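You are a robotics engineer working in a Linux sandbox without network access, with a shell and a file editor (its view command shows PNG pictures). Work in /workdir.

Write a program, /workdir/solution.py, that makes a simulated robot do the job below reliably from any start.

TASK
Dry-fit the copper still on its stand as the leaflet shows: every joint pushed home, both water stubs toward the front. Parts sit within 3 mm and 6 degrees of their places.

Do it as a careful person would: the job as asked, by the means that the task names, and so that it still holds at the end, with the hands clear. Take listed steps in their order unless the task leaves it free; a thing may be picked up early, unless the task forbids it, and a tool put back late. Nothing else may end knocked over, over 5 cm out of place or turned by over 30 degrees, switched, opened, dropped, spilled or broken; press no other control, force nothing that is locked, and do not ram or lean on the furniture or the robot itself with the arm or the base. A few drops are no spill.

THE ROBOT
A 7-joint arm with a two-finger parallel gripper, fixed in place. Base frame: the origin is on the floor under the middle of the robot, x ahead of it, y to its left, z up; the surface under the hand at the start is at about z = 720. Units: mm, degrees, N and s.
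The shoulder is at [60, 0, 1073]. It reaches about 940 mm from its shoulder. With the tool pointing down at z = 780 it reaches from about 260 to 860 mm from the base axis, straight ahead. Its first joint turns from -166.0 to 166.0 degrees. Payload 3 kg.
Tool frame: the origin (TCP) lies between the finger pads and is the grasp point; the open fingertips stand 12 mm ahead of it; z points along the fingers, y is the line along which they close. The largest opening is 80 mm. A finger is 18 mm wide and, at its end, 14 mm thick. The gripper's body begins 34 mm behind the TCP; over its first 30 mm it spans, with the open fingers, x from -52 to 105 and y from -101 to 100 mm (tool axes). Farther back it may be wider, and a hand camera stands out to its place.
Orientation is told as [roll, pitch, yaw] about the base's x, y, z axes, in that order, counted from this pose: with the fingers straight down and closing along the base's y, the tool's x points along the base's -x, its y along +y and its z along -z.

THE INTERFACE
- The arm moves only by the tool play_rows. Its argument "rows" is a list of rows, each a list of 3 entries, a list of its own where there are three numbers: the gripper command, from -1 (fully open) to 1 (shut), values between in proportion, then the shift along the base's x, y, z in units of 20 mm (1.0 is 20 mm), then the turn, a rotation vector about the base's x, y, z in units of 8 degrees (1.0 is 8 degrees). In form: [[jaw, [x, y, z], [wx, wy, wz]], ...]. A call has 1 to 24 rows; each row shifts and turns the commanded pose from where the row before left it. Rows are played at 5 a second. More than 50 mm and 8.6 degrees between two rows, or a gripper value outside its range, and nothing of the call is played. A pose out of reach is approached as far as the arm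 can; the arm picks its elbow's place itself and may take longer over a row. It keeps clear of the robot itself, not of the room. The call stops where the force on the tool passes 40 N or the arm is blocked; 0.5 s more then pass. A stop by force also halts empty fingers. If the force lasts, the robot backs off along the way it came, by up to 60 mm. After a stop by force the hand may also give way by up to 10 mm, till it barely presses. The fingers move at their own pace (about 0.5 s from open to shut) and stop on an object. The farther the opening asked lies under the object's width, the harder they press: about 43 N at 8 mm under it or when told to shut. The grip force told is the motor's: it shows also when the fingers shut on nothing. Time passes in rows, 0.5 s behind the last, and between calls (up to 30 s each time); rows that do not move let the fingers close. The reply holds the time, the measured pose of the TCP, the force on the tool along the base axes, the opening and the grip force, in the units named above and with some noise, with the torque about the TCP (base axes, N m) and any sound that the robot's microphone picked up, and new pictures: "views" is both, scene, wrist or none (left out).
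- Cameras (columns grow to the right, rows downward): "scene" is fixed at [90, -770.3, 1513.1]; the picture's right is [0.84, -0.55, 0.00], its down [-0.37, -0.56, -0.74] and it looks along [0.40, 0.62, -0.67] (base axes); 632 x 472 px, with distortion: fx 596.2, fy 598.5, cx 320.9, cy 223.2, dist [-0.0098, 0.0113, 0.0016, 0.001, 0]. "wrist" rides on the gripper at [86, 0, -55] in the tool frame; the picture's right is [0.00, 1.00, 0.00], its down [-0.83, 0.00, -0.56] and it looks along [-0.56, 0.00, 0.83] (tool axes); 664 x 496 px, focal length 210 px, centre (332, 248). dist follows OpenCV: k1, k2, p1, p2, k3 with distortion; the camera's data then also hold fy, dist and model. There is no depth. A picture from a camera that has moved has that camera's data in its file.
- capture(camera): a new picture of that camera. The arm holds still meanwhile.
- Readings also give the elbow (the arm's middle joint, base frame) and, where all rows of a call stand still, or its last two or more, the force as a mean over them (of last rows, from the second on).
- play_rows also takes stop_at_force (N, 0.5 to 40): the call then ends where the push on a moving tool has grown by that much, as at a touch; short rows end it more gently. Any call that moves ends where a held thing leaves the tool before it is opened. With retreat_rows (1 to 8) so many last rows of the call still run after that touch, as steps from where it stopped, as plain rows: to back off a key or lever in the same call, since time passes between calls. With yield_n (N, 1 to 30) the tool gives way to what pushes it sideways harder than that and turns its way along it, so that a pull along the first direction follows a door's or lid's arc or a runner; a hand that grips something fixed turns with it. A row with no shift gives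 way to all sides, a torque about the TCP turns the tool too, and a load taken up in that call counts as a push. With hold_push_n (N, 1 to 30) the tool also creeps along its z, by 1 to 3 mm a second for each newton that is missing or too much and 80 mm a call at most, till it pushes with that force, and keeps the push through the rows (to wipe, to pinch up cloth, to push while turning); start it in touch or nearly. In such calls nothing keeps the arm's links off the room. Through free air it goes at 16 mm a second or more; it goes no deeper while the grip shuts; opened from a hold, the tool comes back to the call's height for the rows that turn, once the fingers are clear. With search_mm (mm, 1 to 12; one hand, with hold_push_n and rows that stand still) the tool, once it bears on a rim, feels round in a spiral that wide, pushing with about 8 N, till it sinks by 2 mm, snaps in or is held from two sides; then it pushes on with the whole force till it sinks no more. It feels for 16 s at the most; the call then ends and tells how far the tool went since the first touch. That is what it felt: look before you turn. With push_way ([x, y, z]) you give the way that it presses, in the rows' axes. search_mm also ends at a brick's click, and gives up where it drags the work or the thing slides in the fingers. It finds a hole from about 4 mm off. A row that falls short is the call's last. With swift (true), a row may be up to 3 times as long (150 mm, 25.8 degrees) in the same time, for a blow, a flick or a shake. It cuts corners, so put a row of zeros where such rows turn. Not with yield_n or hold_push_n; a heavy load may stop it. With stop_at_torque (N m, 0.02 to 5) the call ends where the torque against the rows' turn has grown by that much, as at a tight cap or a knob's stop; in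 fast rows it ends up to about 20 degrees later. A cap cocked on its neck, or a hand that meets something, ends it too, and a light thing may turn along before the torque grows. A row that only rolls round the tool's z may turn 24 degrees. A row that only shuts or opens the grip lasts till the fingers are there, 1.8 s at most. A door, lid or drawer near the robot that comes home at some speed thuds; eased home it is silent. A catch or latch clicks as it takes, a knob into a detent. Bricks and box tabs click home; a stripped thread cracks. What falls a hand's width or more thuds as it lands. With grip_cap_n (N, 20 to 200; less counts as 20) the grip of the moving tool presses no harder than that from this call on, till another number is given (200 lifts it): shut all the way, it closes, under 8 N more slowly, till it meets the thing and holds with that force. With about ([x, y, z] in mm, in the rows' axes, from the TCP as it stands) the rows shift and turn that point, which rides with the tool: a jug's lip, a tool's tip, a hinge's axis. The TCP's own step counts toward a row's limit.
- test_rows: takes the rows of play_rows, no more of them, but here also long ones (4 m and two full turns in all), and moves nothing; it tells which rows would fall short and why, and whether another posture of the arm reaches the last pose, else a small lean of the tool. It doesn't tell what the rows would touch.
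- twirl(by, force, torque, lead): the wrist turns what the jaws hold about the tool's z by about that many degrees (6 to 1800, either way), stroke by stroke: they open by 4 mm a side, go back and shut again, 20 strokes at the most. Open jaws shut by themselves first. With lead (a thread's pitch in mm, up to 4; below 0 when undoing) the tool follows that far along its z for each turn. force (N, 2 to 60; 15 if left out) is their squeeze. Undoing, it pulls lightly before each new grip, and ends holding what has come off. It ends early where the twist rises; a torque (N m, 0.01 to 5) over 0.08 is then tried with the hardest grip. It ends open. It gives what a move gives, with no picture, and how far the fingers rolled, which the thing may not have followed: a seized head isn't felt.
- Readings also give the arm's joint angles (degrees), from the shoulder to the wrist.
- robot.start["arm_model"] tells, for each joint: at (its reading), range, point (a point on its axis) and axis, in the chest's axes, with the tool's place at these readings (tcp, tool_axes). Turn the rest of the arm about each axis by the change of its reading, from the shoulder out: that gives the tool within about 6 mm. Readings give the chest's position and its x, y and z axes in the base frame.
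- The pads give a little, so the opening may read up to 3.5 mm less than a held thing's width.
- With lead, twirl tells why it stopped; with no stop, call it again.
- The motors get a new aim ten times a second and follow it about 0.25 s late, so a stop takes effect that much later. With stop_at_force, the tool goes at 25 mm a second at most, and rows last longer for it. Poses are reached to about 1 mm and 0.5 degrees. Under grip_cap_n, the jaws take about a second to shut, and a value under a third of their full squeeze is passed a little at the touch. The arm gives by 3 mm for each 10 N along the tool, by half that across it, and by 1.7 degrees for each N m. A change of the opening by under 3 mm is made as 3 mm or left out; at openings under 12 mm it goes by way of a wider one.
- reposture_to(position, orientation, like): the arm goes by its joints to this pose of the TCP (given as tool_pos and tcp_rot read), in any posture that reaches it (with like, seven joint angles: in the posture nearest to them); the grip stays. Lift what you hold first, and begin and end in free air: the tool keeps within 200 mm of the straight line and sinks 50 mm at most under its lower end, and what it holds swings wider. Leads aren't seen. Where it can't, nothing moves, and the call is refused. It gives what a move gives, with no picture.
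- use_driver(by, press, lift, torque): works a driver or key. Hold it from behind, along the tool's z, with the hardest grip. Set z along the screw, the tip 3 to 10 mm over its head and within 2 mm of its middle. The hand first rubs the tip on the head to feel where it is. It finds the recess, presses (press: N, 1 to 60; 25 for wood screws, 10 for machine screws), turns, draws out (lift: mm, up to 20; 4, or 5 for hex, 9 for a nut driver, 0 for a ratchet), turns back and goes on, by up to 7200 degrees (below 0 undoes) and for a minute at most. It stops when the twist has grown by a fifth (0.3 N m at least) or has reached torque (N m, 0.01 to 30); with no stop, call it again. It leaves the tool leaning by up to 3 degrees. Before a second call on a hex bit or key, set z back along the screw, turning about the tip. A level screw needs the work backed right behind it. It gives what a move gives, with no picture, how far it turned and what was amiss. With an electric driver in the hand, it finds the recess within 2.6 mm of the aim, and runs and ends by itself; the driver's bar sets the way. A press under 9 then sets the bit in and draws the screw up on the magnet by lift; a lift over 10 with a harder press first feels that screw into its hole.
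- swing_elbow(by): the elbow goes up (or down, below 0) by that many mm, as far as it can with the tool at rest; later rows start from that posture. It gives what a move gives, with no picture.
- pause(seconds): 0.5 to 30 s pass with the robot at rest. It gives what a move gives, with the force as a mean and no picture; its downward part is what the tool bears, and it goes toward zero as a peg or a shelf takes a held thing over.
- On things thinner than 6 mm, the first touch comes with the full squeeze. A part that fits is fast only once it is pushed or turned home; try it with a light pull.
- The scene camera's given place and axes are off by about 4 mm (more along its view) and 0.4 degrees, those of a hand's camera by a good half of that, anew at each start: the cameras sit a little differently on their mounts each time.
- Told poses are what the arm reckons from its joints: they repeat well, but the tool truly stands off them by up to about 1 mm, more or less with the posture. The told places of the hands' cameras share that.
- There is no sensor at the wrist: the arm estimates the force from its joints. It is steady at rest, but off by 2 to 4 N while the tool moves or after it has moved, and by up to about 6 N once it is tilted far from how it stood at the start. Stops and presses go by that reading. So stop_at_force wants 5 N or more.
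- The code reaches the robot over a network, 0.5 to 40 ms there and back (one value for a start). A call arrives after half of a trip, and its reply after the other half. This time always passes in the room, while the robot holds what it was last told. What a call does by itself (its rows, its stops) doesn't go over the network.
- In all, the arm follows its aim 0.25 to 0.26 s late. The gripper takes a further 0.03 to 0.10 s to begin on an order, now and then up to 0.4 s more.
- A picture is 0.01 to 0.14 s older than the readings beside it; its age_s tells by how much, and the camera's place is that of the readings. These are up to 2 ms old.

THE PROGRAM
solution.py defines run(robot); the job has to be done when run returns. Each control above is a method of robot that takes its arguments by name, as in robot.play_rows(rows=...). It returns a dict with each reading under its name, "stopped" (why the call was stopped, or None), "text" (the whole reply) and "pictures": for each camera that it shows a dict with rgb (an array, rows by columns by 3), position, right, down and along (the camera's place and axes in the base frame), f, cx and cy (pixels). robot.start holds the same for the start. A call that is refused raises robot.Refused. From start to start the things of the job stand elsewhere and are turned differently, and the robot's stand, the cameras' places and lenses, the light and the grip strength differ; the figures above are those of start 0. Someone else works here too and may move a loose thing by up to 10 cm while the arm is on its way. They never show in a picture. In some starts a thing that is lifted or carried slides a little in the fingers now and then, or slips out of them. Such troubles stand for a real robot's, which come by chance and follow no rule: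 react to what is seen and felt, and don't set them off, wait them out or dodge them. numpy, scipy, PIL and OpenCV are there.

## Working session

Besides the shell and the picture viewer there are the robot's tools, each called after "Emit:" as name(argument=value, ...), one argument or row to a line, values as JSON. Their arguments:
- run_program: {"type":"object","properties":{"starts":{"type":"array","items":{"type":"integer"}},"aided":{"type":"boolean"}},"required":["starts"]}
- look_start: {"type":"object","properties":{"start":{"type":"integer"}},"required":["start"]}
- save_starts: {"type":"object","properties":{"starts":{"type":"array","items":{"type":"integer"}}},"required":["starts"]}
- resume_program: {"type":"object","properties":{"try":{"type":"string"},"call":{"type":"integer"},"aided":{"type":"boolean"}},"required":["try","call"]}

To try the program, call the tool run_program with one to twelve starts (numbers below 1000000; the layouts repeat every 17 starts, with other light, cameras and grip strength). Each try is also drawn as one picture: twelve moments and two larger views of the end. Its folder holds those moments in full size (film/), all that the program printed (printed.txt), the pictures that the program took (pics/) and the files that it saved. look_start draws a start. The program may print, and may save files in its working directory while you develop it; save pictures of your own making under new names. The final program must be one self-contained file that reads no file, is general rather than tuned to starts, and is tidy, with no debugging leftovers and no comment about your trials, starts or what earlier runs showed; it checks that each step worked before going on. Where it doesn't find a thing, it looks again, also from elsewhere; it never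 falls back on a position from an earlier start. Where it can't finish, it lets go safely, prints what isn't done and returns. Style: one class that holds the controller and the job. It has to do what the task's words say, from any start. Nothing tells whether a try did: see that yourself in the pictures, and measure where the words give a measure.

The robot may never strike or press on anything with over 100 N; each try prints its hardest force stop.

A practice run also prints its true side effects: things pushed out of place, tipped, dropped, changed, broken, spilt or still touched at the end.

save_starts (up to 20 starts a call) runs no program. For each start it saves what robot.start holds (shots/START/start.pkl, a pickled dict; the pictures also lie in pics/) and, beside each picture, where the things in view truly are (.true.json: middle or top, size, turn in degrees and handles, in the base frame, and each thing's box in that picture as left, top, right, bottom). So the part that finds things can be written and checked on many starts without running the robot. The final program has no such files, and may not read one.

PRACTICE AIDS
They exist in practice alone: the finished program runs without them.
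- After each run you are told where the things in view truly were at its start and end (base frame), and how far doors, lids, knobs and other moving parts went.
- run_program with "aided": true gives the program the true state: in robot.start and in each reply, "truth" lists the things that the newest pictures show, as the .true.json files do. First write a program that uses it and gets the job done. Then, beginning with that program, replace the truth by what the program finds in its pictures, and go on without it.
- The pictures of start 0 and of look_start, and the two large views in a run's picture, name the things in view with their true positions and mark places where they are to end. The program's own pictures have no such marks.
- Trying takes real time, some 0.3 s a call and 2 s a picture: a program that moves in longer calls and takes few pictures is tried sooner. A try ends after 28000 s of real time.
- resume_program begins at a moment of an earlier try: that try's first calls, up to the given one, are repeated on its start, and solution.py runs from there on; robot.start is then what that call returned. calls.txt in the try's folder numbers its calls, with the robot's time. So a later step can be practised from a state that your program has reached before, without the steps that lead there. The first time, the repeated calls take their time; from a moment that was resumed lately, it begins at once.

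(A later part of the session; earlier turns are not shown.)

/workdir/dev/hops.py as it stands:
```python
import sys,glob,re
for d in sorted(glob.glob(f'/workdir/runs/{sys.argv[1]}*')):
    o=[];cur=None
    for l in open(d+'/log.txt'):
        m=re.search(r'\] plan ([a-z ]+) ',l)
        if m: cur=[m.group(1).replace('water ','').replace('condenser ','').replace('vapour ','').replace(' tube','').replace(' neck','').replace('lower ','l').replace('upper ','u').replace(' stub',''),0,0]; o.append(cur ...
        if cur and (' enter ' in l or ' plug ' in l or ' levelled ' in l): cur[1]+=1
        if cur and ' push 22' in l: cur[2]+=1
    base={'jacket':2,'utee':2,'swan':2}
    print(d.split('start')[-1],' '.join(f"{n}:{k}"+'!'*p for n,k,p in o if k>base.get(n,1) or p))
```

View /tmp/a.png

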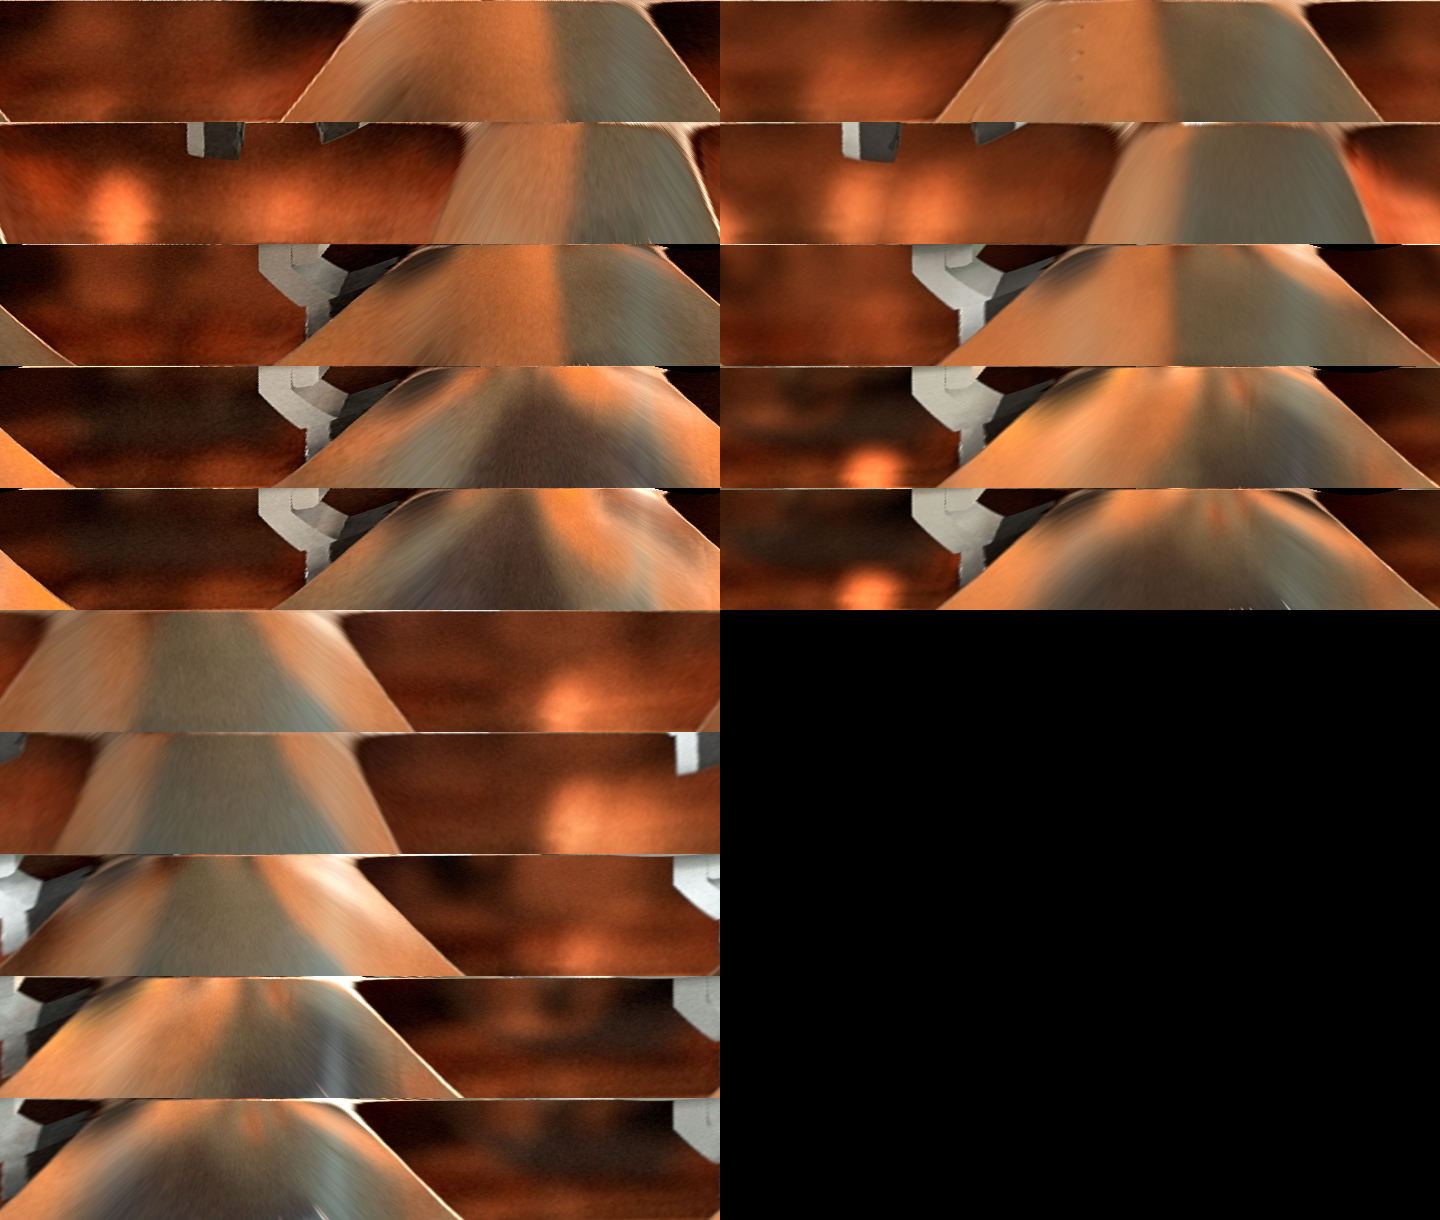

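Emit:
run_program(
  starts=[103,106,107,110,111,112,113,115,116,118,119,120],
  aided=true,
)

```text
start 103: the program ran to its end; ended at 911 s after 703 calls; force stops 2, the hardest at 40 N; side effects: none; picture: runs/019_start103/film.png
truly, at the start (base frame, mm): riveted copper boiler middle [209.0, 760.0, 774.0], turned 1.0 degrees; vapour cone middle [83.0, 623.0, 761.0], turned -80.0 degrees; still collar middle [315.0, 626.0, 745.0], turned -45.0 degrees; still cap middle [247.0, 559.0, 745.0], turned -45.0 degrees; column tube middle [428.0, 183.0, 772.0], turned -81.0 degrees; column reducer middle [184.0, 495.0, 766.0], turned -45.0 degrees; copper stub middle [679.0, 163.0, 755.0], turned -45.0 degrees; long condenser pipe middle [682.0, 272.0, 869.0], turned -45.0 degrees; jacket tee middle [567.0, 267.0, 761.0], turned -45.0 degrees; water jacket middle [735.0, 219.0, 792.0], turned -45.0 degrees; jacket tee middle [621.0, 81.0, 761.0], turned -112.0 degrees; copper stub middle [520.0, 187.0, 748.0], turned -45.0 degrees; copper stub middle [569.0, 138.0, 748.0], turned -45.0 degrees; swan neck middle [255.0, 366.0, 749.0], turned 132.0 degrees; still stand middle [421.0, 428.0, 772.0], turned -45.0 degrees; still kit board middle [396.0, 403.0, 751.0], turned -45.0 degrees
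truly, at the end (base frame, mm): riveted copper boiler middle [388.0, 460.0, 784.0], turned -167.0 degrees; vapour cone middle [388.0, 460.0, 848.0], turned -127.0 degrees; still collar middle [388.0, 460.0, 878.0], turned -2.0 degrees; still cap middle [487.0, 593.0, 733.0], turned -92.0 degrees; column tube middle [373.0, 573.0, 761.0], turned -168.0 degrees; column reducer middle [363.0, 618.0, 753.0], turned 46.0 degrees; copper stub middle [684.0, 150.0, 755.0], turned -45.0 degrees; long condenser pipe middle [689.0, 260.0, 869.0], turned -45.0 degrees; jacket tee middle [573.0, 257.0, 761.0], turned -45.0 degrees; water jacket middle [742.0, 206.0, 792.0], turned -43.0 degrees; jacket tee middle [625.0, 72.0, 761.0], turned -113.0 degrees; copper stub middle [526.0, 177.0, 748.0], turned -46.0 degrees; copper stub middle [575.0, 127.0, 748.0], turned -46.0 degrees; swan neck middle [261.0, 360.0, 749.0], turned 131.0 degrees
Not done: collar, cap, column tube, reducer, riser stub, condenser pipe, lower tee, lower water stub, water jacket, upper tee, upper water stub, swan neck (no collar was found)
fitted 2 t 911.2 real 1372 pics 179

start 106: the program ran to its end; ended at 947 s after 574 calls; force stops 0; side effects: none; picture: runs/019_start106/film.png
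truly, at the start (base frame, mm): riveted copper boiler middle [118.0, 750.0, 774.0], turned -148.0 degrees; vapour cone middle [-6.0, 622.0, 758.0], turned 14.0 degrees; still collar middle [279.0, 661.0, 745.0], turned -45.0 degrees; still cap middle [212.0, 594.0, 745.0], turned -45.0 degrees; column tube middle [642.0, 451.0, 740.0], turned 133.0 degrees; column reducer middle [148.0, 530.0, 766.0], turned -45.0 degrees; copper stub middle [616.0, 142.0, 755.0], turned -116.0 degrees; long condenser pipe middle [647.0, 308.0, 869.0], turned -45.0 degrees; jacket tee middle [532.0, 303.0, 761.0], turned -45.0 degrees; water jacket middle [700.0, 255.0, 792.0], turned -45.0 degrees; jacket tee middle [591.0, 214.0, 761.0], turned 23.0 degrees; copper stub middle [484.0, 223.0, 748.0], turned -45.0 degrees; copper stub middle [534.0, 173.0, 748.0], turned -45.0 degrees; swan neck middle [313.0, 291.0, 749.0], turned -29.0 degrees; still kit board middle [361.0, 438.0, 751.0], turned -45.0 degrees; still stand middle [385.0, 463.0, 772.0], turned -45.0 degrees
truly, at the end (base frame, mm): riveted copper boiler middle [346.0, 502.0, 784.0], turned -178.0 degrees; vapour cone middle [346.0, 502.0, 848.0], turned -166.0 degrees; still collar middle [347.0, 502.0, 878.0], turned 75.0 degrees; still cap middle [346.0, 502.0, 893.0], turned -15.0 degrees; column tube middle [347.0, 502.0, 932.0], turned -64.0 degrees; column reducer middle [347.0, 502.0, 978.0], turned 150.0 degrees; copper stub middle [347.0, 503.0, 1023.0], turned 153.0 degrees; long condenser pipe middle [453.0, 396.0, 909.0], turned -120.0 degrees; jacket tee middle [448.0, 391.0, 841.0], turned -135.0 degrees; water jacket middle [453.0, 396.0, 911.0], turned -45.0 degrees; jacket tee middle [448.0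, 392.0, 981.0], turned -135.0 degrees; copper stub middle [426.0, 369.0, 839.0], turned -42.0 degrees; copper stub middle [425.0, 369.0, 979.0], turned -36.0 degrees; swan neck middle [400.0, 449.0, 1050.0], turned -45.0 degrees
The still is dry-fitted.
fitted 14 t 947.5 real 1718 pics 118

start 107: the program ran to its end; ended at 982 s after 618 calls; force stops 0; side effects: none; picture: runs/019_start107/film.png
truly, at the start (base frame, mm): riveted copper boiler middle [282.0, 740.0, 774.0], turned -46.0 degrees; vapour cone middle [120.0, 662.0, 760.0], turned 49.0 degrees; still collar middle [385.0, 626.0, 745.0], turned -45.0 degrees; still cap middle [318.0, 559.0, 745.0], turned -45.0 degrees; column tube middle [693.0, 325.0, 772.0], turned -45.0 degrees; column reducer middle [211.0, 491.0, 766.0], turned 157.0 degrees; copper stub middle [701.0, 151.0, 755.0], turned 154.0 degrees; long condenser pipe middle [753.0, 272.0, 869.0], turned -45.0 degrees; jacket tee middle [638.0, 267.0, 761.0], turned -45.0 degrees; water jacket middle [806.0, 219.0, 792.0], turned -45.0 degrees; jacket tee middle [749.0, 126.0, 761.0], turned 121.0 degrees; copper stub middle [590.0, 187.0, 748.0], turned -45.0 degrees; copper stub middle [640.0, 138.0, 748.0], turned -45.0 degrees; swan neck middle [352.0, 293.0, 744.0], turned -10.0 degrees; still kit board middle [467.0, 403.0, 751.0], turned -45.0 degrees; still stand middle [491.0, 428.0, 772.0], turned -45.0 degrees
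truly, at the end (base frame, mm): riveted copper boiler middle [453.0, 467.0, 784.0], turned -106.0 degrees; vapour cone middle [453.0, 467.0, 848.0], turned -116.0 degrees; still collar middle [453.0, 467.0, 878.0], turned 106.0 degrees; still cap middle [453.0, 467.0, 893.0], turned 0.0 degrees; column tube middle [453.0, 467.0, 932.0], turned -45.0 degrees; column reducer middle [453.0, 467.0, 978.0], turned 82.0 degrees; copper stub middle [453.0, 467.0, 1023.0], turned -41.0 degrees; long condenser pipe middle [559.0, 361.0, 909.0], turned 150.0 degrees; jacket tee middle [554.0, 356.0, 841.0], turned -135.0 degrees; water jacket middle [558.0, 360.0, 911.0], turned 15.0 degrees; jacket tee middle [554.0, 356.0, 981.0], turned -135.0 degrees; copper stub middle [532.0, 334.0, 839.0], turned -42.0 degrees; copper stub middle [531.0, 334.0, 979.0], turned -36.0 degrees; swan neck middle [505.0, 414.0, 1050.0], turned -45.0 degrees
The still is dry-fitted.
fitted 14 t 982.2 real 1708 pics 129

start 110: the program ran to its end; ended at 928 s after 598 calls; force stops 0; side effects: none; picture: runs/019_start110/film.png
truly, at the start (base frame, mm): riveted copper boiler middle [555.0, 372.0, 774.0], turned -73.0 degrees; vapour cone middle [341.0, 428.0, 757.0], turned -54.0 degrees; still collar middle [565.0, 220.0, 745.0], turned -90.0 degrees; still cap middle [470.0, 220.0, 745.0], turned -90.0 degrees; column tube middle [336.0, -197.0, 772.0], turned 66.0 degrees; column reducer middle [380.0, 220.0, 766.0], turned -90.0 degrees; copper stub middle [480.0, -352.0, 755.0], turned -178.0 degrees; long condenser pipe middle [575.0, -290.0, 869.0], turned -90.0 degrees; jacket tee middle [490.0, -212.0, 761.0], turned -90.0 degrees; water jacket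 middle [575.0, -365.0, 792.0], turned -90.0 degrees; jacket tee middle [646.0, -248.0, 749.0], turned -63.0 degrees; copper stub middle [400.0, -235.0, 748.0], turned -90.0 degrees; copper stub middle [400.0, -305.0, 748.0], turned -90.0 degrees; swan neck middle [325.0, 86.0, 744.0], turned -113.0 degrees; still stand middle [500.0, 5.0, 772.0], turned -90.0 degrees; still kit board middle [465.0, 5.0, 751.0], turned -90.0 degrees
truly, at the end (base frame, mm): riveted copper boiler middle [501.0, 60.0, 784.0], turned -44.0 degrees; vapour cone middle [501.0, 60.0, 848.0], turned -98.0 degrees; still collar middle [501.0, 60.0, 878.0], turned -45.0 degrees; still cap middle [500.0, 60.0, 893.0], turned -44.0 degrees; column tube middle [500.0, 60.0, 932.0], turned -157.0 degrees; column reducer middle [500.0, 60.0, 978.0], turned -89.0 degrees; copper stub middle [501.0, 60.0, 1023.0], turned -119.0 degrees; long condenser pipe middle [500.0, -90.0, 909.0], turned -133.0 degrees; jacket tee middle [493.0, -90.0, 841.0], turned 180.0 degrees; water jacket middle [500.0, -90.0, 911.0], turned -60.0 degrees; jacket tee middle [493.0, -90.0, 981.0], turned -178.0 degrees; copper stub middle [462.0, -90.0, 839.0], turned -88.0 degrees; copper stub middle [462.0, -91.0, 979.0], turned -81.0 degrees; swan neck middle [501.0, -15.0, 1050.0], turned 90.0 degrees
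The hand could not be cleared: the arm does not take the planned posture
The still is dry-fitted.
fitted 14 t 928.3 real 1632 pics 117

start 111: the program ran to its end; ended at 998 s after 637 calls; force stops 0; side effects: none; picture: runs/019_start111/film.png
truly, at the start (base frame, mm): riveted copper boiler middle [131.0, 820.0, 774.0], turned -56.0 degrees; vapour cone middle [-44.0, 663.0, 758.0], turned -22.0 degrees; still collar middle [244.0, 697.0, 745.0], turned -45.0 degrees; still cap middle [177.0, 629.0, 745.0], turned -45.0 degrees; column tube middle [403.0, 305.0, 772.0], turned -43.0 degrees; column reducer middle [113.0, 566.0, 766.0], turned -45.0 degrees; copper stub middle [614.0, 221.0, 755.0], turned -60.0 degrees; long condenser pipe middle [612.0, 343.0, 869.0], turned -45.0 degrees; jacket tee middle [496.0, 338.0, 761.0], turned -45.0 degrees; water jacket middle [665.0, 290.0, 792.0], turned -45.0 degrees; jacket tee middle [716.0, 227.0, 749.0], turned 48.0 degrees; copper stub middle [449.0, 258.0, 748.0], turned -45.0 degrees; copper stub middle [499.0, 209.0, 748.0], turned -45.0 degrees; swan neck middle [168.0, 441.0, 749.0], turned 122.0 degrees
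truly, at the end (base frame, mm): riveted copper boiler middle [311.0, 538.0, 784.0], turned 94.0 degrees; vapour cone middle [311.0, 538.0, 848.0], turned -66.0 degrees; still collar middle [311.0, 538.0, 878.0], turned 135.0 degrees; still cap middle [311.0, 538.0, 893.0], turned -79.0 degrees; column tube middle [311.0, 538.0, 932.0], turned 153.0 degrees; column reducer middle [312.0, 538.0, 978.0], turned 105.0 degrees; copper stub middle [312.0, 538.0, 1023.0], turned -180.0 degrees; long condenser pipe middle [417.0, 431.0, 909.0], turned 28.0 degrees; jacket tee middle [412.0, 427.0, 841.0], turned -135.0 degrees; water jacket middle [417.0, 431.0, 911.0], turned 32.0 degrees; jacket tee middle [412.0, 426.0, 981.0], turned -134.0 degrees; copper stub middle [390.0, 404.0, 838.0], turned -42.0 degrees; copper stub middle [391.0, 404.0, 980.0], turned 135.0 degrees; swan neck middle [364.0, 485.0, 1050.0], turned -45.0 degrees
The still is dry-fitted.
fitted 14 t 997.6 real 1707 pics 129

start 112: the program ran to its end; ended at 1061 s after 677 calls; force stops 0; side effects: none; picture: runs/019_start112/film.png
truly, at the start (base frame, mm): riveted copper boiler middle [181.0, 700.0, 774.0], turned -25.0 degrees; vapour cone middle [19.0, 532.0, 761.0], turned -174.0 degrees; still collar middle [279.0, 590.0, 745.0], turned -45.0 degrees; still cap middle [212.0, 523.0, 745.0], turned -45.0 degrees; column tube middle [547.0, 296.0, 772.0], turned 76.0 degrees; column reducer middle [148.0, 460.0, 766.0], turned -45.0 degrees; copper stub middle [584.0, 117.0, 755.0], turned -44.0 degrees; long condenser pipe middle [647.0, 237.0, 869.0], turned -45.0 degrees; jacket tee middle [532.0, 232.0, 761.0], turned -45.0 degrees; water jacket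 middle [700.0, 184.0, 792.0], turned -45.0 degrees; jacket tee middle [688.0, 308.0, 749.0], turned -57.0 degrees; copper stub middle [484.0, 152.0, 748.0], turned -45.0 degrees; copper stub middle [534.0, 103.0, 748.0], turned -45.0 degrees; swan neck middle [308.0, 215.0, 749.0], turned -38.0 degrees; still stand middle [385.0, 392.0, 772.0], turned -45.0 degrees; still kit board middle [361.0, 368.0, 751.0], turned -45.0 degrees
truly, at the end (base frame, mm): riveted copper boiler middle [345.0, 432.0, 784.0], turned 94.0 degrees; vapour cone middle [345.0, 433.0, 848.0], turned -145.0 degrees; still collar middle [344.0, 433.0, 878.0], turned 29.0 degrees; still cap middle [345.0, 432.0, 893.0], turned 28.0 degrees; column tube middle [345.0, 432.0, 932.0], turned 52.0 degrees; column reducer middle [345.0, 432.0, 978.0], turned 145.0 degrees; copper stub middle [345.0, 432.0, 1023.0], turned -179.0 degrees; long condenser pipe middle [452.0, 326.0, 909.0], turned 119.0 degrees; jacket tee middle [448.0, 321.0, 841.0], turned -135.0 degrees; water jacket middle [453.0, 326.0, 911.0], turned -15.0 degrees; jacket tee middle [447.0, 321.0, 981.0], turned -135.0 degrees; copper stub middle [426.0, 299.0, 839.0], turned -42.0 degrees; copper stub middle [425.0, 299.0, 979.0], turned 135.0 degrees; swan neck middle [398.0, 379.0, 1050.0], turned -45.0 degrees
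The still is dry-fitted.
fitted 14 t 1060.6 real 1788 pics 124

start 113: the program ran to its end; ended at 1112 s after 716 calls; force stops 0; side effects: none; picture: runs/019_start113/film.png
truly, at the start (base frame, mm): riveted copper boiler middle [182.0, 661.0, 774.0], turned 85.0 degrees; vapour cone middle [74.0, 516.0, 761.0], turned -25.0 degrees; still collar middle [315.0, 555.0, 745.0], turned -45.0 degrees; still cap middle [247.0, 488.0, 745.0], turned -45.0 degrees; column tube middle [622.0, 255.0, 772.0], turned -45.0 degrees; column reducer middle [184.0, 424.0, 766.0], turned -45.0 degrees; copper stub middle [635.0, 76.0, 755.0], turned 31.0 degrees; long condenser pipe middle [682.0, 202.0, 869.0], turned -45.0 degrees; jacket tee middle [567.0, 197.0, 761.0], turned -45.0 degrees; water jacket middle [735.0, 148.0, 792.0], turned -45.0 degrees; jacket tee middle [490.0, 37.0, 761.0], turned -140.0 degrees; copper stub middle [520.0, 117.0, 748.0], turned -45.0 degrees; copper stub middle [569.0, 67.0, 748.0], turned -45.0 degrees; swan neck middle [272.0, 296.0, 749.0], turned 164.0 degrees; still stand middle [421.0, 357.0, 772.0], turned -45.0 degrees; still kit board middle [396.0, 332.0, 751.0], turned -45.0 degrees
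truly, at the end (base frame, mm): riveted copper boiler middle [382.0, 396.0, 784.0], turned -112.0 degrees; vapour cone middle [383.0, 396.0, 848.0], turned 110.0 degrees; still collar middle [383.0, 396.0, 878.0], turned 30.0 degrees; still cap middle [382.0, 396.0, 893.0], turned 120.0 degrees; column tube middle [382.0, 396.0, 932.0], turned -60.0 degrees; column reducer middle [382.0, 396.0, 978.0], turned 119.0 degrees; copper stub middle [382.0, 396.0, 1023.0], turned 91.0 degrees; long condenser pipe middle [488.0, 290.0, 909.0], turned -180.0 degrees; jacket tee middle [483.0, 285.0, 841.0], turned -135.0 degrees; water jacket middle [488.0, 290.0, 911.0], turned -75.0 degrees; jacket tee middle [483.0, 285.0, 981.0], turned -135.0 degrees; copper stub middle [461.0, 263.0, 838.0], turned -42.0 degrees; copper stub middle [461.0, 263.0, 980.0], turned -36.0 degrees; swan neck middle [435.0, 343.0, 1050.0], turned -45.0 degrees
The still is dry-fitted.
fitted 14 t 1111.8 real 1866 pics 154

start 115: the program ran to its end; ended at 1259 s after 768 calls; force stops 0; side effects: none; picture: runs/019_start115/film.png
truly, at the start (base frame, mm): riveted copper boiler middle [202.0, 839.0, 774.0], turned 41.0 degrees; vapour cone middle [20.0, 662.0, 757.0], turned 147.0 degrees; still collar middle [315.0, 696.0, 745.0], turned -45.0 degrees; still cap middle [247.0, 629.0, 745.0], turned -45.0 degrees; column tube middle [671.0, 501.0, 740.0], turned 137.0 degrees; column reducer middle [153.0, 595.0, 766.0], turned -128.0 degrees; copper stub middle [652.0, 201.0, 755.0], turned -68.0 degrees; long condenser pipe middle [682.0, 343.0, 869.0], turned -45.0 degrees; jacket tee middle [567.0, 338.0, 761.0], turned -45.0 degrees; water jacket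 middle [735.0, 290.0, 792.0], turned -45.0 degrees; jacket tee middle [489.0, 192.0, 761.0], turned -141.0 degrees; copper stub middle [520.0, 258.0, 748.0], turned -45.0 degrees; copper stub middle [569.0, 209.0, 748.0], turned -45.0 degrees; swan neck middle [298.0, 440.0, 749.0], turned -67.0 degrees
truly, at the end (base frame, mm): riveted copper boiler middle [383.0, 538.0, 784.0], turned -123.0 degrees; vapour cone middle [383.0, 538.0, 848.0], turned 148.0 degrees; still collar middle [382.0, 538.0, 878.0], turned 136.0 degrees; still cap middle [382.0, 539.0, 893.0], turned 30.0 degrees; column tube middle [382.0, 539.0, 932.0], turned 161.0 degrees; column reducer middle [382.0, 539.0, 978.0], turned -128.0 degrees; copper stub middle [382.0, 539.0, 1023.0], turned -68.0 degrees; long condenser pipe middle [488.0, 431.0, 909.0], turned 15.0 degrees; jacket tee middle [483.0, 427.0, 841.0], turned -135.0 degrees; water jacket middle [487.0, 431.0, 911.0], turned 15.0 degrees; jacket tee middle [483.0, 426.0, 981.0], turned -135.0 degrees; copper stub middle [461.0, 404.0, 838.0], turned 144.0 degrees; copper stub middle [461.0, 404.0, 979.0], turned -36.0 degrees; swan neck middle [368.0, 473.0, 751.0], turned -1.0 degrees
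Not done: swan neck 
fitted 13 t 1258.7 real 1995 pics 173

start 116: the program ran to its end; ended at 1447 s after 994 calls; force stops 0; side effects: none; picture: runs/019_start116/film.png
truly, at the start (base frame, mm): riveted copper boiler middle [293.0, 726.0, 774.0], turned 142.0 degrees; vapour cone middle [141.0, 613.0, 760.0], turned -173.0 degrees; still collar middle [421.0, 590.0, 745.0], turned -45.0 degrees; still cap middle [354.0, 523.0, 745.0], turned -45.0 degrees; column tube middle [717.0, 462.0, 742.0], turned 142.0 degrees; column reducer middle [310.0, 587.0, 766.0], turned 157.0 degrees; copper stub middle [766.0, 100.0, 755.0], turned -31.0 degrees; long condenser pipe middle [788.0, 237.0, 869.0], turned -45.0 degrees; jacket tee middle [673.0, 232.0, 761.0], turned -45.0 degrees; water jacket middle [841.0, 184.0, 792.0], turned -45.0 degrees; jacket tee middle [771.0, 309.0, 761.0], turned 94.0 degrees; copper stub middle [626.0, 152.0, 748.0], turned -45.0 degrees; copper stub middle [675.0, 103.0, 748.0], turned -45.0 degrees; swan neck middle [487.0, 165.0, 744.0], turned 155.0 degrees
truly, at the end (base frame, mm): riveted copper boiler middle [489.0, 432.0, 784.0], turned -113.0 degrees; vapour cone middle [488.0, 432.0, 848.0], turned 141.0 degrees; still collar middle [488.0, 432.0, 878.0], turned 15.0 degrees; still cap middle [488.0, 432.0, 893.0], turned 29.0 degrees; column tube middle [488.0, 432.0, 932.0], turned 132.0 degrees; column reducer middle [488.0, 432.0, 978.0], turned 22.0 degrees; copper stub middle [488.0, 432.0, 1023.0], turned 134.0 degrees; long condenser pipe middle [595.0, 326.0, 909.0], turned -135.0 degrees; jacket tee middle [590.0, 321.0, 841.0], turned -135.0 degrees; water jacket middle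 [595.0, 326.0, 911.0], turned 10.0 degrees; jacket tee middle [598.0, 321.0, 981.0], turned -69.0 degrees; copper stub middle [568.0, 299.0, 839.0], turned -42.0 degrees; copper stub middle [516.0, 356.0, 750.0], turned 121.0 degrees; swan neck middle [487.0, 166.0, 744.0], turned 155.0 degrees
Not done: upper tee, upper water stub, swan neck (no tee was found)
fitted 11 t 1447.3 real 2275 pics 218

start 118: the program ran to its end; ended at 981 s after 629 calls; force stops 0; side effects: none; picture: runs/019_start118/film.png
truly, at the start (base frame, mm): riveted copper boiler middle [120.0, 683.0, 774.0], turned -45.0 degrees; vapour cone middle [-12.0, 609.0, 758.0], turned -52.0 degrees; still collar middle [279.0, 590.0, 745.0], turned -45.0 degrees; still cap middle [212.0, 523.0, 745.0], turned -45.0 degrees; column tube middle [380.0, 170.0, 772.0], turned 60.0 degrees; column reducer middle [148.0, 460.0, 766.0], turned -45.0 degrees; copper stub middle [628.0, 106.0, 755.0], turned 102.0 degrees; long condenser pipe middle [647.0, 237.0, 869.0], turned -45.0 degrees; jacket tee middle [532.0, 232.0, 761.0], turned -45.0 degrees; water jacket middle [700.0, 184.0, 792.0], turned -45.0 degrees; jacket tee middle [568.0, 47.0, 761.0], turned -123.0 degrees; copper stub middle [484.0, 152.0, 748.0], turned -45.0 degrees; copper stub middle [534.0, 103.0, 748.0], turned -45.0 degrees; swan neck middle [238.0, 361.0, 749.0], turned -62.0 degrees; still stand middle [385.0, 392.0, 772.0], turned -45.0 degrees; still kit board middle [361.0, 368.0, 751.0], turned -45.0 degrees
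truly, at the end (base frame, mm): riveted copper boiler middle [347.0, 432.0, 784.0], turned -164.0 degrees; vapour cone middle [347.0, 432.0, 848.0], turned -6.0 degrees; still collar middle [347.0, 432.0, 878.0], turned -44.0 degrees; still cap middle [347.0, 432.0, 893.0], turned -44.0 degrees; column tube middle [347.0, 432.0, 932.0], turned -29.0 degrees; column reducer middle [347.0, 432.0, 978.0], turned 135.0 degrees; copper stub middle [347.0, 432.0, 1023.0], turned -62.0 degrees; long condenser pipe middle [454.0, 326.0, 909.0], turned -145.0 degrees; jacket tee middle [449.0, 322.0, 841.0], turned -134.0 degrees; water jacket middle [454.0, 326.0, 911.0], turned -36.0 degrees; jacket tee middle [448.0, 321.0, 981.0], turned -133.0 degrees; copper stub middle [428.0, 299.0, 838.0], turned -41.0 degrees; copper stub middle [427.0, 299.0, 979.0], turned -36.0 degrees; swan neck middle [400.0, 379.0, 1050.0], turned 135.0 degrees
The still is dry-fitted.
fitted 14 t 981.4 real 1746 pics 124

start 119: the program ran to its end; ended at 1005 s after 771 calls; force stops 0; side effects: none; picture: runs/019_start119/film.png
truly, at the start (base frame, mm): riveted copper boiler middle [579.0, 306.0, 774.0], turned 149.0 degrees; vapour cone middle [339.0, 268.0, 761.0], turned 165.0 degrees; still collar middle [565.0, 120.0, 745.0], turned -90.0 degrees; still cap middle [470.0, 120.0, 745.0], turned -90.0 degrees; column tube middle [344.0, -240.0, 772.0], turned -65.0 degrees; column reducer middle [380.0, 120.0, 766.0], turned -90.0 degrees; copper stub middle [491.0, -435.0, 755.0], turned -170.0 degrees; long condenser pipe middle [575.0, -390.0, 869.0], turned -90.0 degrees; jacket tee middle [490.0, -312.0, 761.0], turned -90.0 degrees; water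 jacket middle [575.0, -465.0, 792.0], turned -90.0 degrees; jacket tee middle [589.0, -544.0, 749.0], turned -28.0 degrees; copper stub middle [400.0, -335.0, 748.0], turned -90.0 degrees; copper stub middle [400.0, -405.0, 748.0], turned -90.0 degrees; swan neck middle [359.0, -20.0, 749.0], turned 75.0 degrees; still stand middle [500.0, -95.0, 772.0], turned -90.0 degrees; still kit board middle [465.0, -95.0, 751.0], turned -90.0 degrees
truly, at the end (base frame, mm): riveted copper boiler middle [500.0, -40.0, 784.0], turned -93.0 degrees; vapour cone middle [500.0, -40.0, 848.0], turned 61.0 degrees; still collar middle [500.0, -40.0, 878.0], turned 0.0 degrees; still cap middle [500.0, -40.0, 893.0], turned -89.0 degrees; column tube middle [500.0, -40.0, 932.0], turned -101.0 degrees; column reducer middle [457.0, 162.0, 752.0], turned -55.0 degrees; copper stub middle [491.0, -435.0, 755.0], turned -170.0 degrees; long condenser pipe middle [575.0, -390.0, 869.0], turned -90.0 degrees; jacket tee middle [490.0, -312.0, 761.0], turned -90.0 degrees; water jacket middle [575.0, -465.0, 792.0], turned -90.0 degrees; jacket tee middle [589.0, -544.0, 749.0], turned -28.0 degrees; copper stub middle [400.0, -335.0, 748.0], turned -90.0 degrees; copper stub middle [400.0, -405.0, 748.0], turned -90.0 degrees; swan neck middle [359.0, -20.0, 749.0], turned 75.0 degrees
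Not done: reducer, riser stub, condenser pipe, lower tee, lower water stub, water jacket, upper tee, upper water stub, swan neck 
fitted 5 t 1004.7 real 1367 pics 204

start 120: the program ran to its end; ended at 929 s after 588 calls; force stops 0; side effects: none; picture: runs/019_start120/film.png
truly, at the start (base frame, mm): riveted copper boiler middle [209.0, 760.0, 774.0], turned 1.0 degrees; vapour cone middle [83.0, 623.0, 761.0], turned -80.0 degrees; still collar middle [315.0, 626.0, 745.0], turned -45.0 degrees; still cap middle [247.0, 559.0, 745.0], turned -45.0 degrees; column tube middle [428.0, 183.0, 772.0], turned -81.0 degrees; column reducer middle [184.0, 495.0, 766.0], turned -45.0 degrees; copper stub middle [679.0, 163.0, 755.0], turned -45.0 degrees; long condenser pipe middle [682.0, 272.0, 869.0], turned -45.0 degrees; jacket tee middle [567.0, 267.0, 761.0], turned -45.0 degrees; water jacket middle [735.0, 219.0, 792.0], turned -45.0 degrees; jacket tee middle [621.0, 81.0, 761.0], turned -112.0 degrees; copper stub middle [520.0, 187.0, 748.0], turned -45.0 degrees; copper stub middle [569.0, 138.0, 748.0], turned -45.0 degrees; swan neck middle [255.0, 366.0, 749.0], turned 132.0 degrees
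truly, at the end (base frame, mm): riveted copper boiler middle [381.0, 467.0, 784.0], turned -59.0 degrees; vapour cone middle [382.0, 467.0, 848.0], turned -80.0 degrees; still collar middle [382.0, 467.0, 878.0], turned 120.0 degrees; still cap middle [382.0, 467.0, 893.0], turned 16.0 degrees; column tube middle [382.0, 467.0, 932.0], turned -21.0 degrees; column reducer middle [382.0, 467.0, 978.0], turned -120.0 degrees; copper stub middle [382.0, 467.0, 1023.0], turned 105.0 degrees; long condenser pipe middle [488.0, 361.0, 909.0], turned -90.0 degrees; jacket tee middle [483.0, 356.0, 841.0], turned -135.0 degrees; water jacket middle [488.0, 360.0, 911.0], turned -45.0 degrees; jacket tee middle [483.0, 356.0, 981.0], turned -135.0 degrees; copper stub middle [461.0, 334.0, 839.0], turned -43.0 degrees; copper stub middle [461.0, 334.0, 980.0], turned -36.0 degrees; swan neck middle [435.0, 414.0, 1050.0], turned -45.0 degrees
The still is dry-fitted.
fitted 14 t 929.2 real 1603 pics 118
```

```bash
cd /workdir; cat > dev/odd.sh <<'E'
#!/bin/bash
# odd.sh RUNPREFIX [width] [maxlines]: unusual lines
for d in /workdir/runs/$1*; do echo "## $(basename $d) $(grep "TRUTH copper stub" $d/log.txt | awk '{printf "%s ", $8}')"; sed 's/  */ /g; s/ F \[[^]]*\]$//; s/ [0-9]*s [0-9]*r v/ v/; s/np.float64//g; s/ (the readings are.*//; s/; the commanded.*//' $d/log.txt | grep -E "SETBACK|STRAYED|STOP|SOUND|SLID|NOT HOME|stock|missing \['|staging|Traceback|Error|plug [1-9]" | cut -c1-${2:-130} | head -${3:-12}; done
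E
dev/odd.sh 019 120 9; python3 dev/hops.py 019
```

```text
## 019_start103 0 90 90 
 STOP 135 stopped in row 5: the held thing left the tool
[135 v30] SETBACK the collar slipped out of the fingers
[166 v39] stock: gone ['collar'] found [('collar', (1.68))]
 STOP 200 the force on the tool passed its limit at 40 N
[200 v46] SETBACK the force on the tool passed its limit at 40 N
[230 v55] stock: gone [] found []
 STOP 278 stopped in row 12: the held thing left the tool
 SOUND 278 ['heard: thud']
[278 v65] SETBACK the column slipped out of the fingers
## 019_start106 0 95 96 
[209 v48] STRAYED reposture [ 47. -2. 33. 121. 1. 61. -145.] [ 64. -2. 17. 121. 0. 61. -145.]
[320 v69] STRAYED reposture [ -4. -1. 42. 110. 0. 70. -129.] [ 28. -1. 10. 110. 0. 70. -129.]
## 019_start107 0 95 95 
[86 v22] SETBACK a part is no longer where it was
[116 v31] stock: gone ['stub'] found [('stub', (1.9))]
[302 v69] STRAYED reposture [ 30. 3. 5. 116. -1. 61. -31.] [ 14. 3. 21. 116. -1. 62. -31.]
[424 v94] SLID 0.61 [ 2.93 0.04 -1.65] [0.02 0.83 0.18]
## 019_start110 0 92 95 
[522 v106] SETBACK no room for the hand at the swan neck
[576 v116] STRAYED reposture [-39. -85. 6. 166. 34. 72. -57.] [-62. -89. 14. 164. 50. 87. -71.]
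[579 v116] STRAYED reposture [-61. -75. -5. 166. 57. 92. -95.] [ -87. -75. 6. 164. 66. 113. -104.]
[586 v117] STRAYED reposture [-53. -82. -3. 166. 43. 97. -73.] [-76. -82. 6. 163. 51. 113. -85.]
[587 v117] STRAYED reposture [-49. -76. 12. 160. 35. 90. -49.] [-80. -86. 23. 157. 49. 111. -69.]
[588 v117] STRAYED reposture [-47. -76. 19. 158. 32. 86. -39.] [-78. -89. 28. 154. 48. 107. -60.]
[589 v117] STRAYED reposture [-51. -79. 22. 157. 35. 89. -40.] [-75. -89. 27. 154. 46. 104. -56.]
[590 v117] STRAYED reposture [-48. -79. 21. 157. 33. 86. -37.] [-71. -88. 27. 154. 45. 101. -52.]
## 019_start111 0 95 88 
[162 v36] SETBACK the fingers did not shut well on the cap
[194 v45] stock: gone ['cap'] found [('cap', (2.1))]
[230 v52] STRAYED reposture [ 28. -1. 18. 138. 3. 43. -115.] [ 44. -2. 2. 139. 2. 42. -115.]
[371 v80] STRAYED reposture [ 29. -1. 18. 110. 1. 71. 5.] [ 50. -1. -3. 110. 1. 71. 5.]
[374 v80] STRAYED reposture [-25. -0. 62. 112. -0. 67. -97.] [ -5. 0. 42. 112. -0. 67. -97.]
## 019_start112 0 95 84 
[203 v44] STRAYED reposture [ 55. -1. -2. 126. 2. 56. -6.] [ 75. -1. -22. 126. 2. 56. -5.]
[204 v44] STRAYED reposture [ 50. 1. 7. 130. -0. 49. -19.] [ 76. 1. -20. 130. 1. 48. -19.]
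[205 v44] STRAYED reposture [ 50. 1. 7. 130. -0. 49. -19.] [ 76. 1. -20. 130. 1. 48. -19.]
[206 v44] STRAYED reposture [ 50. 1. 7. 130. -0. 49. -19.] [ 76. 1. -20. 130. 1. 48. -19.]
[207 v44] STRAYED reposture [ 50. 1. 7. 130. -0. 49. -19.] [ 76. 1. -20. 130. 1. 48. -19.]
[207 v44] SETBACK the arm does not take the planned posture
[287 v52] SLID 0.63 [ 0.23 -0.01 15.52] [-0.01 0.09 0. ]
[346 v61] STRAYED reposture [ 48. -2. -27. 123. -1. 59. -30.] [ 31. -2. -11. 122. 0. 59. -31.]
## 019_start113 0 95 95 
 STOP 62 stopped in row 5: the held thing left the tool
[62 v16] SETBACK the boiler slipped out of the fingers
[92 v25] stock: gone ['boiler'] found [('boiler', (1.92))]
 STOP 173 stopped in row 7: the held thing left the tool
 SOUND 173 ['heard: thud']
[173 v42] SETBACK the collar slipped out of the fingers
[205 v51] stock: gone ['collar'] found [('collar', (2.07))]
[238 v58] STRAYED reposture [ 83. 1. -22. 131. 1. 48. 35.] [ 60. 1. 1. 131. 0. 48. 35.]
[255 v61] STRAYED reposture [ 60. 1. -4. 132. 0. 48. -64.] [ 79. 1. -23. 132. 1. 48. -64.]
## 019_start115 0 85 95 
[436 v90] SLID 0.80 [0.93 0.09 0.35] [-0.14 1.79 0.48]
[499 v99] STRAYED reposture [ 49. -2. -26. 113. 2. 67. -20.] [ 33. -2. -10. 113. 3. 67. -20.]
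 STOP 547 stopped in row 15: the held thing left the tool
 SOUND 547 ['heard: thud, thud']
[547 v109] SETBACK the swan neck slipped out of the fingers
[578 v118] stock: gone ['swan neck'] found [('swan neck', (1.65))]
[578 v118] SETBACK no way to bring the swan neck to its seat
[609 v127] stock: gone ['swan neck'] found [('swan neck', (1.57))]
[609 v127] SETBACK no way to bring the swan neck to its seat
## 019_start116 0 94 90 
[47 v13] stock: gone ['tee'] found [('tee', (1.37))]
 STOP 352 stopped in row 6: the held thing left the tool
[352 v71] SETBACK the pipe slipped out of the fingers
[382 v80] stock: gone ['pipe'] found [('pipe', (1.99))]
[494 v101] SLID 0.60 [1.26 0.03 0.36] [0.01 2.27 0.11]
[649 v124] plug 1 7.59 8.77 True
[658 v126] plug 2 7.81 8.77 True
[667 v128] plug 3 7.50 8.77 True
[675 v130] plug 4 7.44 8.77 True
## 019_start118 0 96 95 
[47 v13] stock: gone ['stub'] found [('stub', (1.53))]
[585 v115] STRAYED reposture [ 95. -39. -19. 139. 85. 19. -38.] [114. -46. -30. 141. 72. 6. -32.]
## 019_start119 0 90 90 
[63 v18] SLID 0.65 [-0.46 0.06 5.89] [-0.07 -0.11 0. ]
 STOP 158 stopped in row 5: the held thing left the tool
[158 v37] SETBACK the cap slipped out of the fingers
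[189 v46] stock: gone ['cap'] found [('cap', (2.21))]
[239 v55] SETBACK a part is no longer where it was
[270 v64] stock: gone ['column'] found [('column', (2.17))]
 STOP 286 stopped in row 13: the held thing left the tool
 SOUND 286 ['heard: thud']
[286 v67] SETBACK the column slipped out of the fingers
## 019_start120 0 94 95 
103 
106 
107 
110 pipe:2 utee:4
111 
112 column:9!
113 
115 
116 column:6 ltee:1! jacket:6 ustub:7
118 utee:2!
119 
120 
```

```bash
cd /workdir; wc -l dev/src/*.py; ls runs | tail -30
```

```text
   272 dev/src/00_head.py
   323 dev/src/10_arm.py
   235 dev/src/20_see.py
    73 dev/src/30_kit.py
   168 dev/src/35_parts.py
   157 dev/src/40_plan.py
   343 dev/src/50_handle.py
   293 dev/src/60_job.py
  1864 total
010_start9
011_start0
012_start0
012_start4
012_start6
013_start0
014_start0
015_start0
016_start0
017_start0
018_start102
018_start103
018_start104
018_start105
018_start108
018_start109
018_start114
018_start117
019_start103
019_start106
019_start107
019_start110
019_start111
019_start112
019_start113
019_start115
019_start116
019_start118
019_start119
019_start120
```

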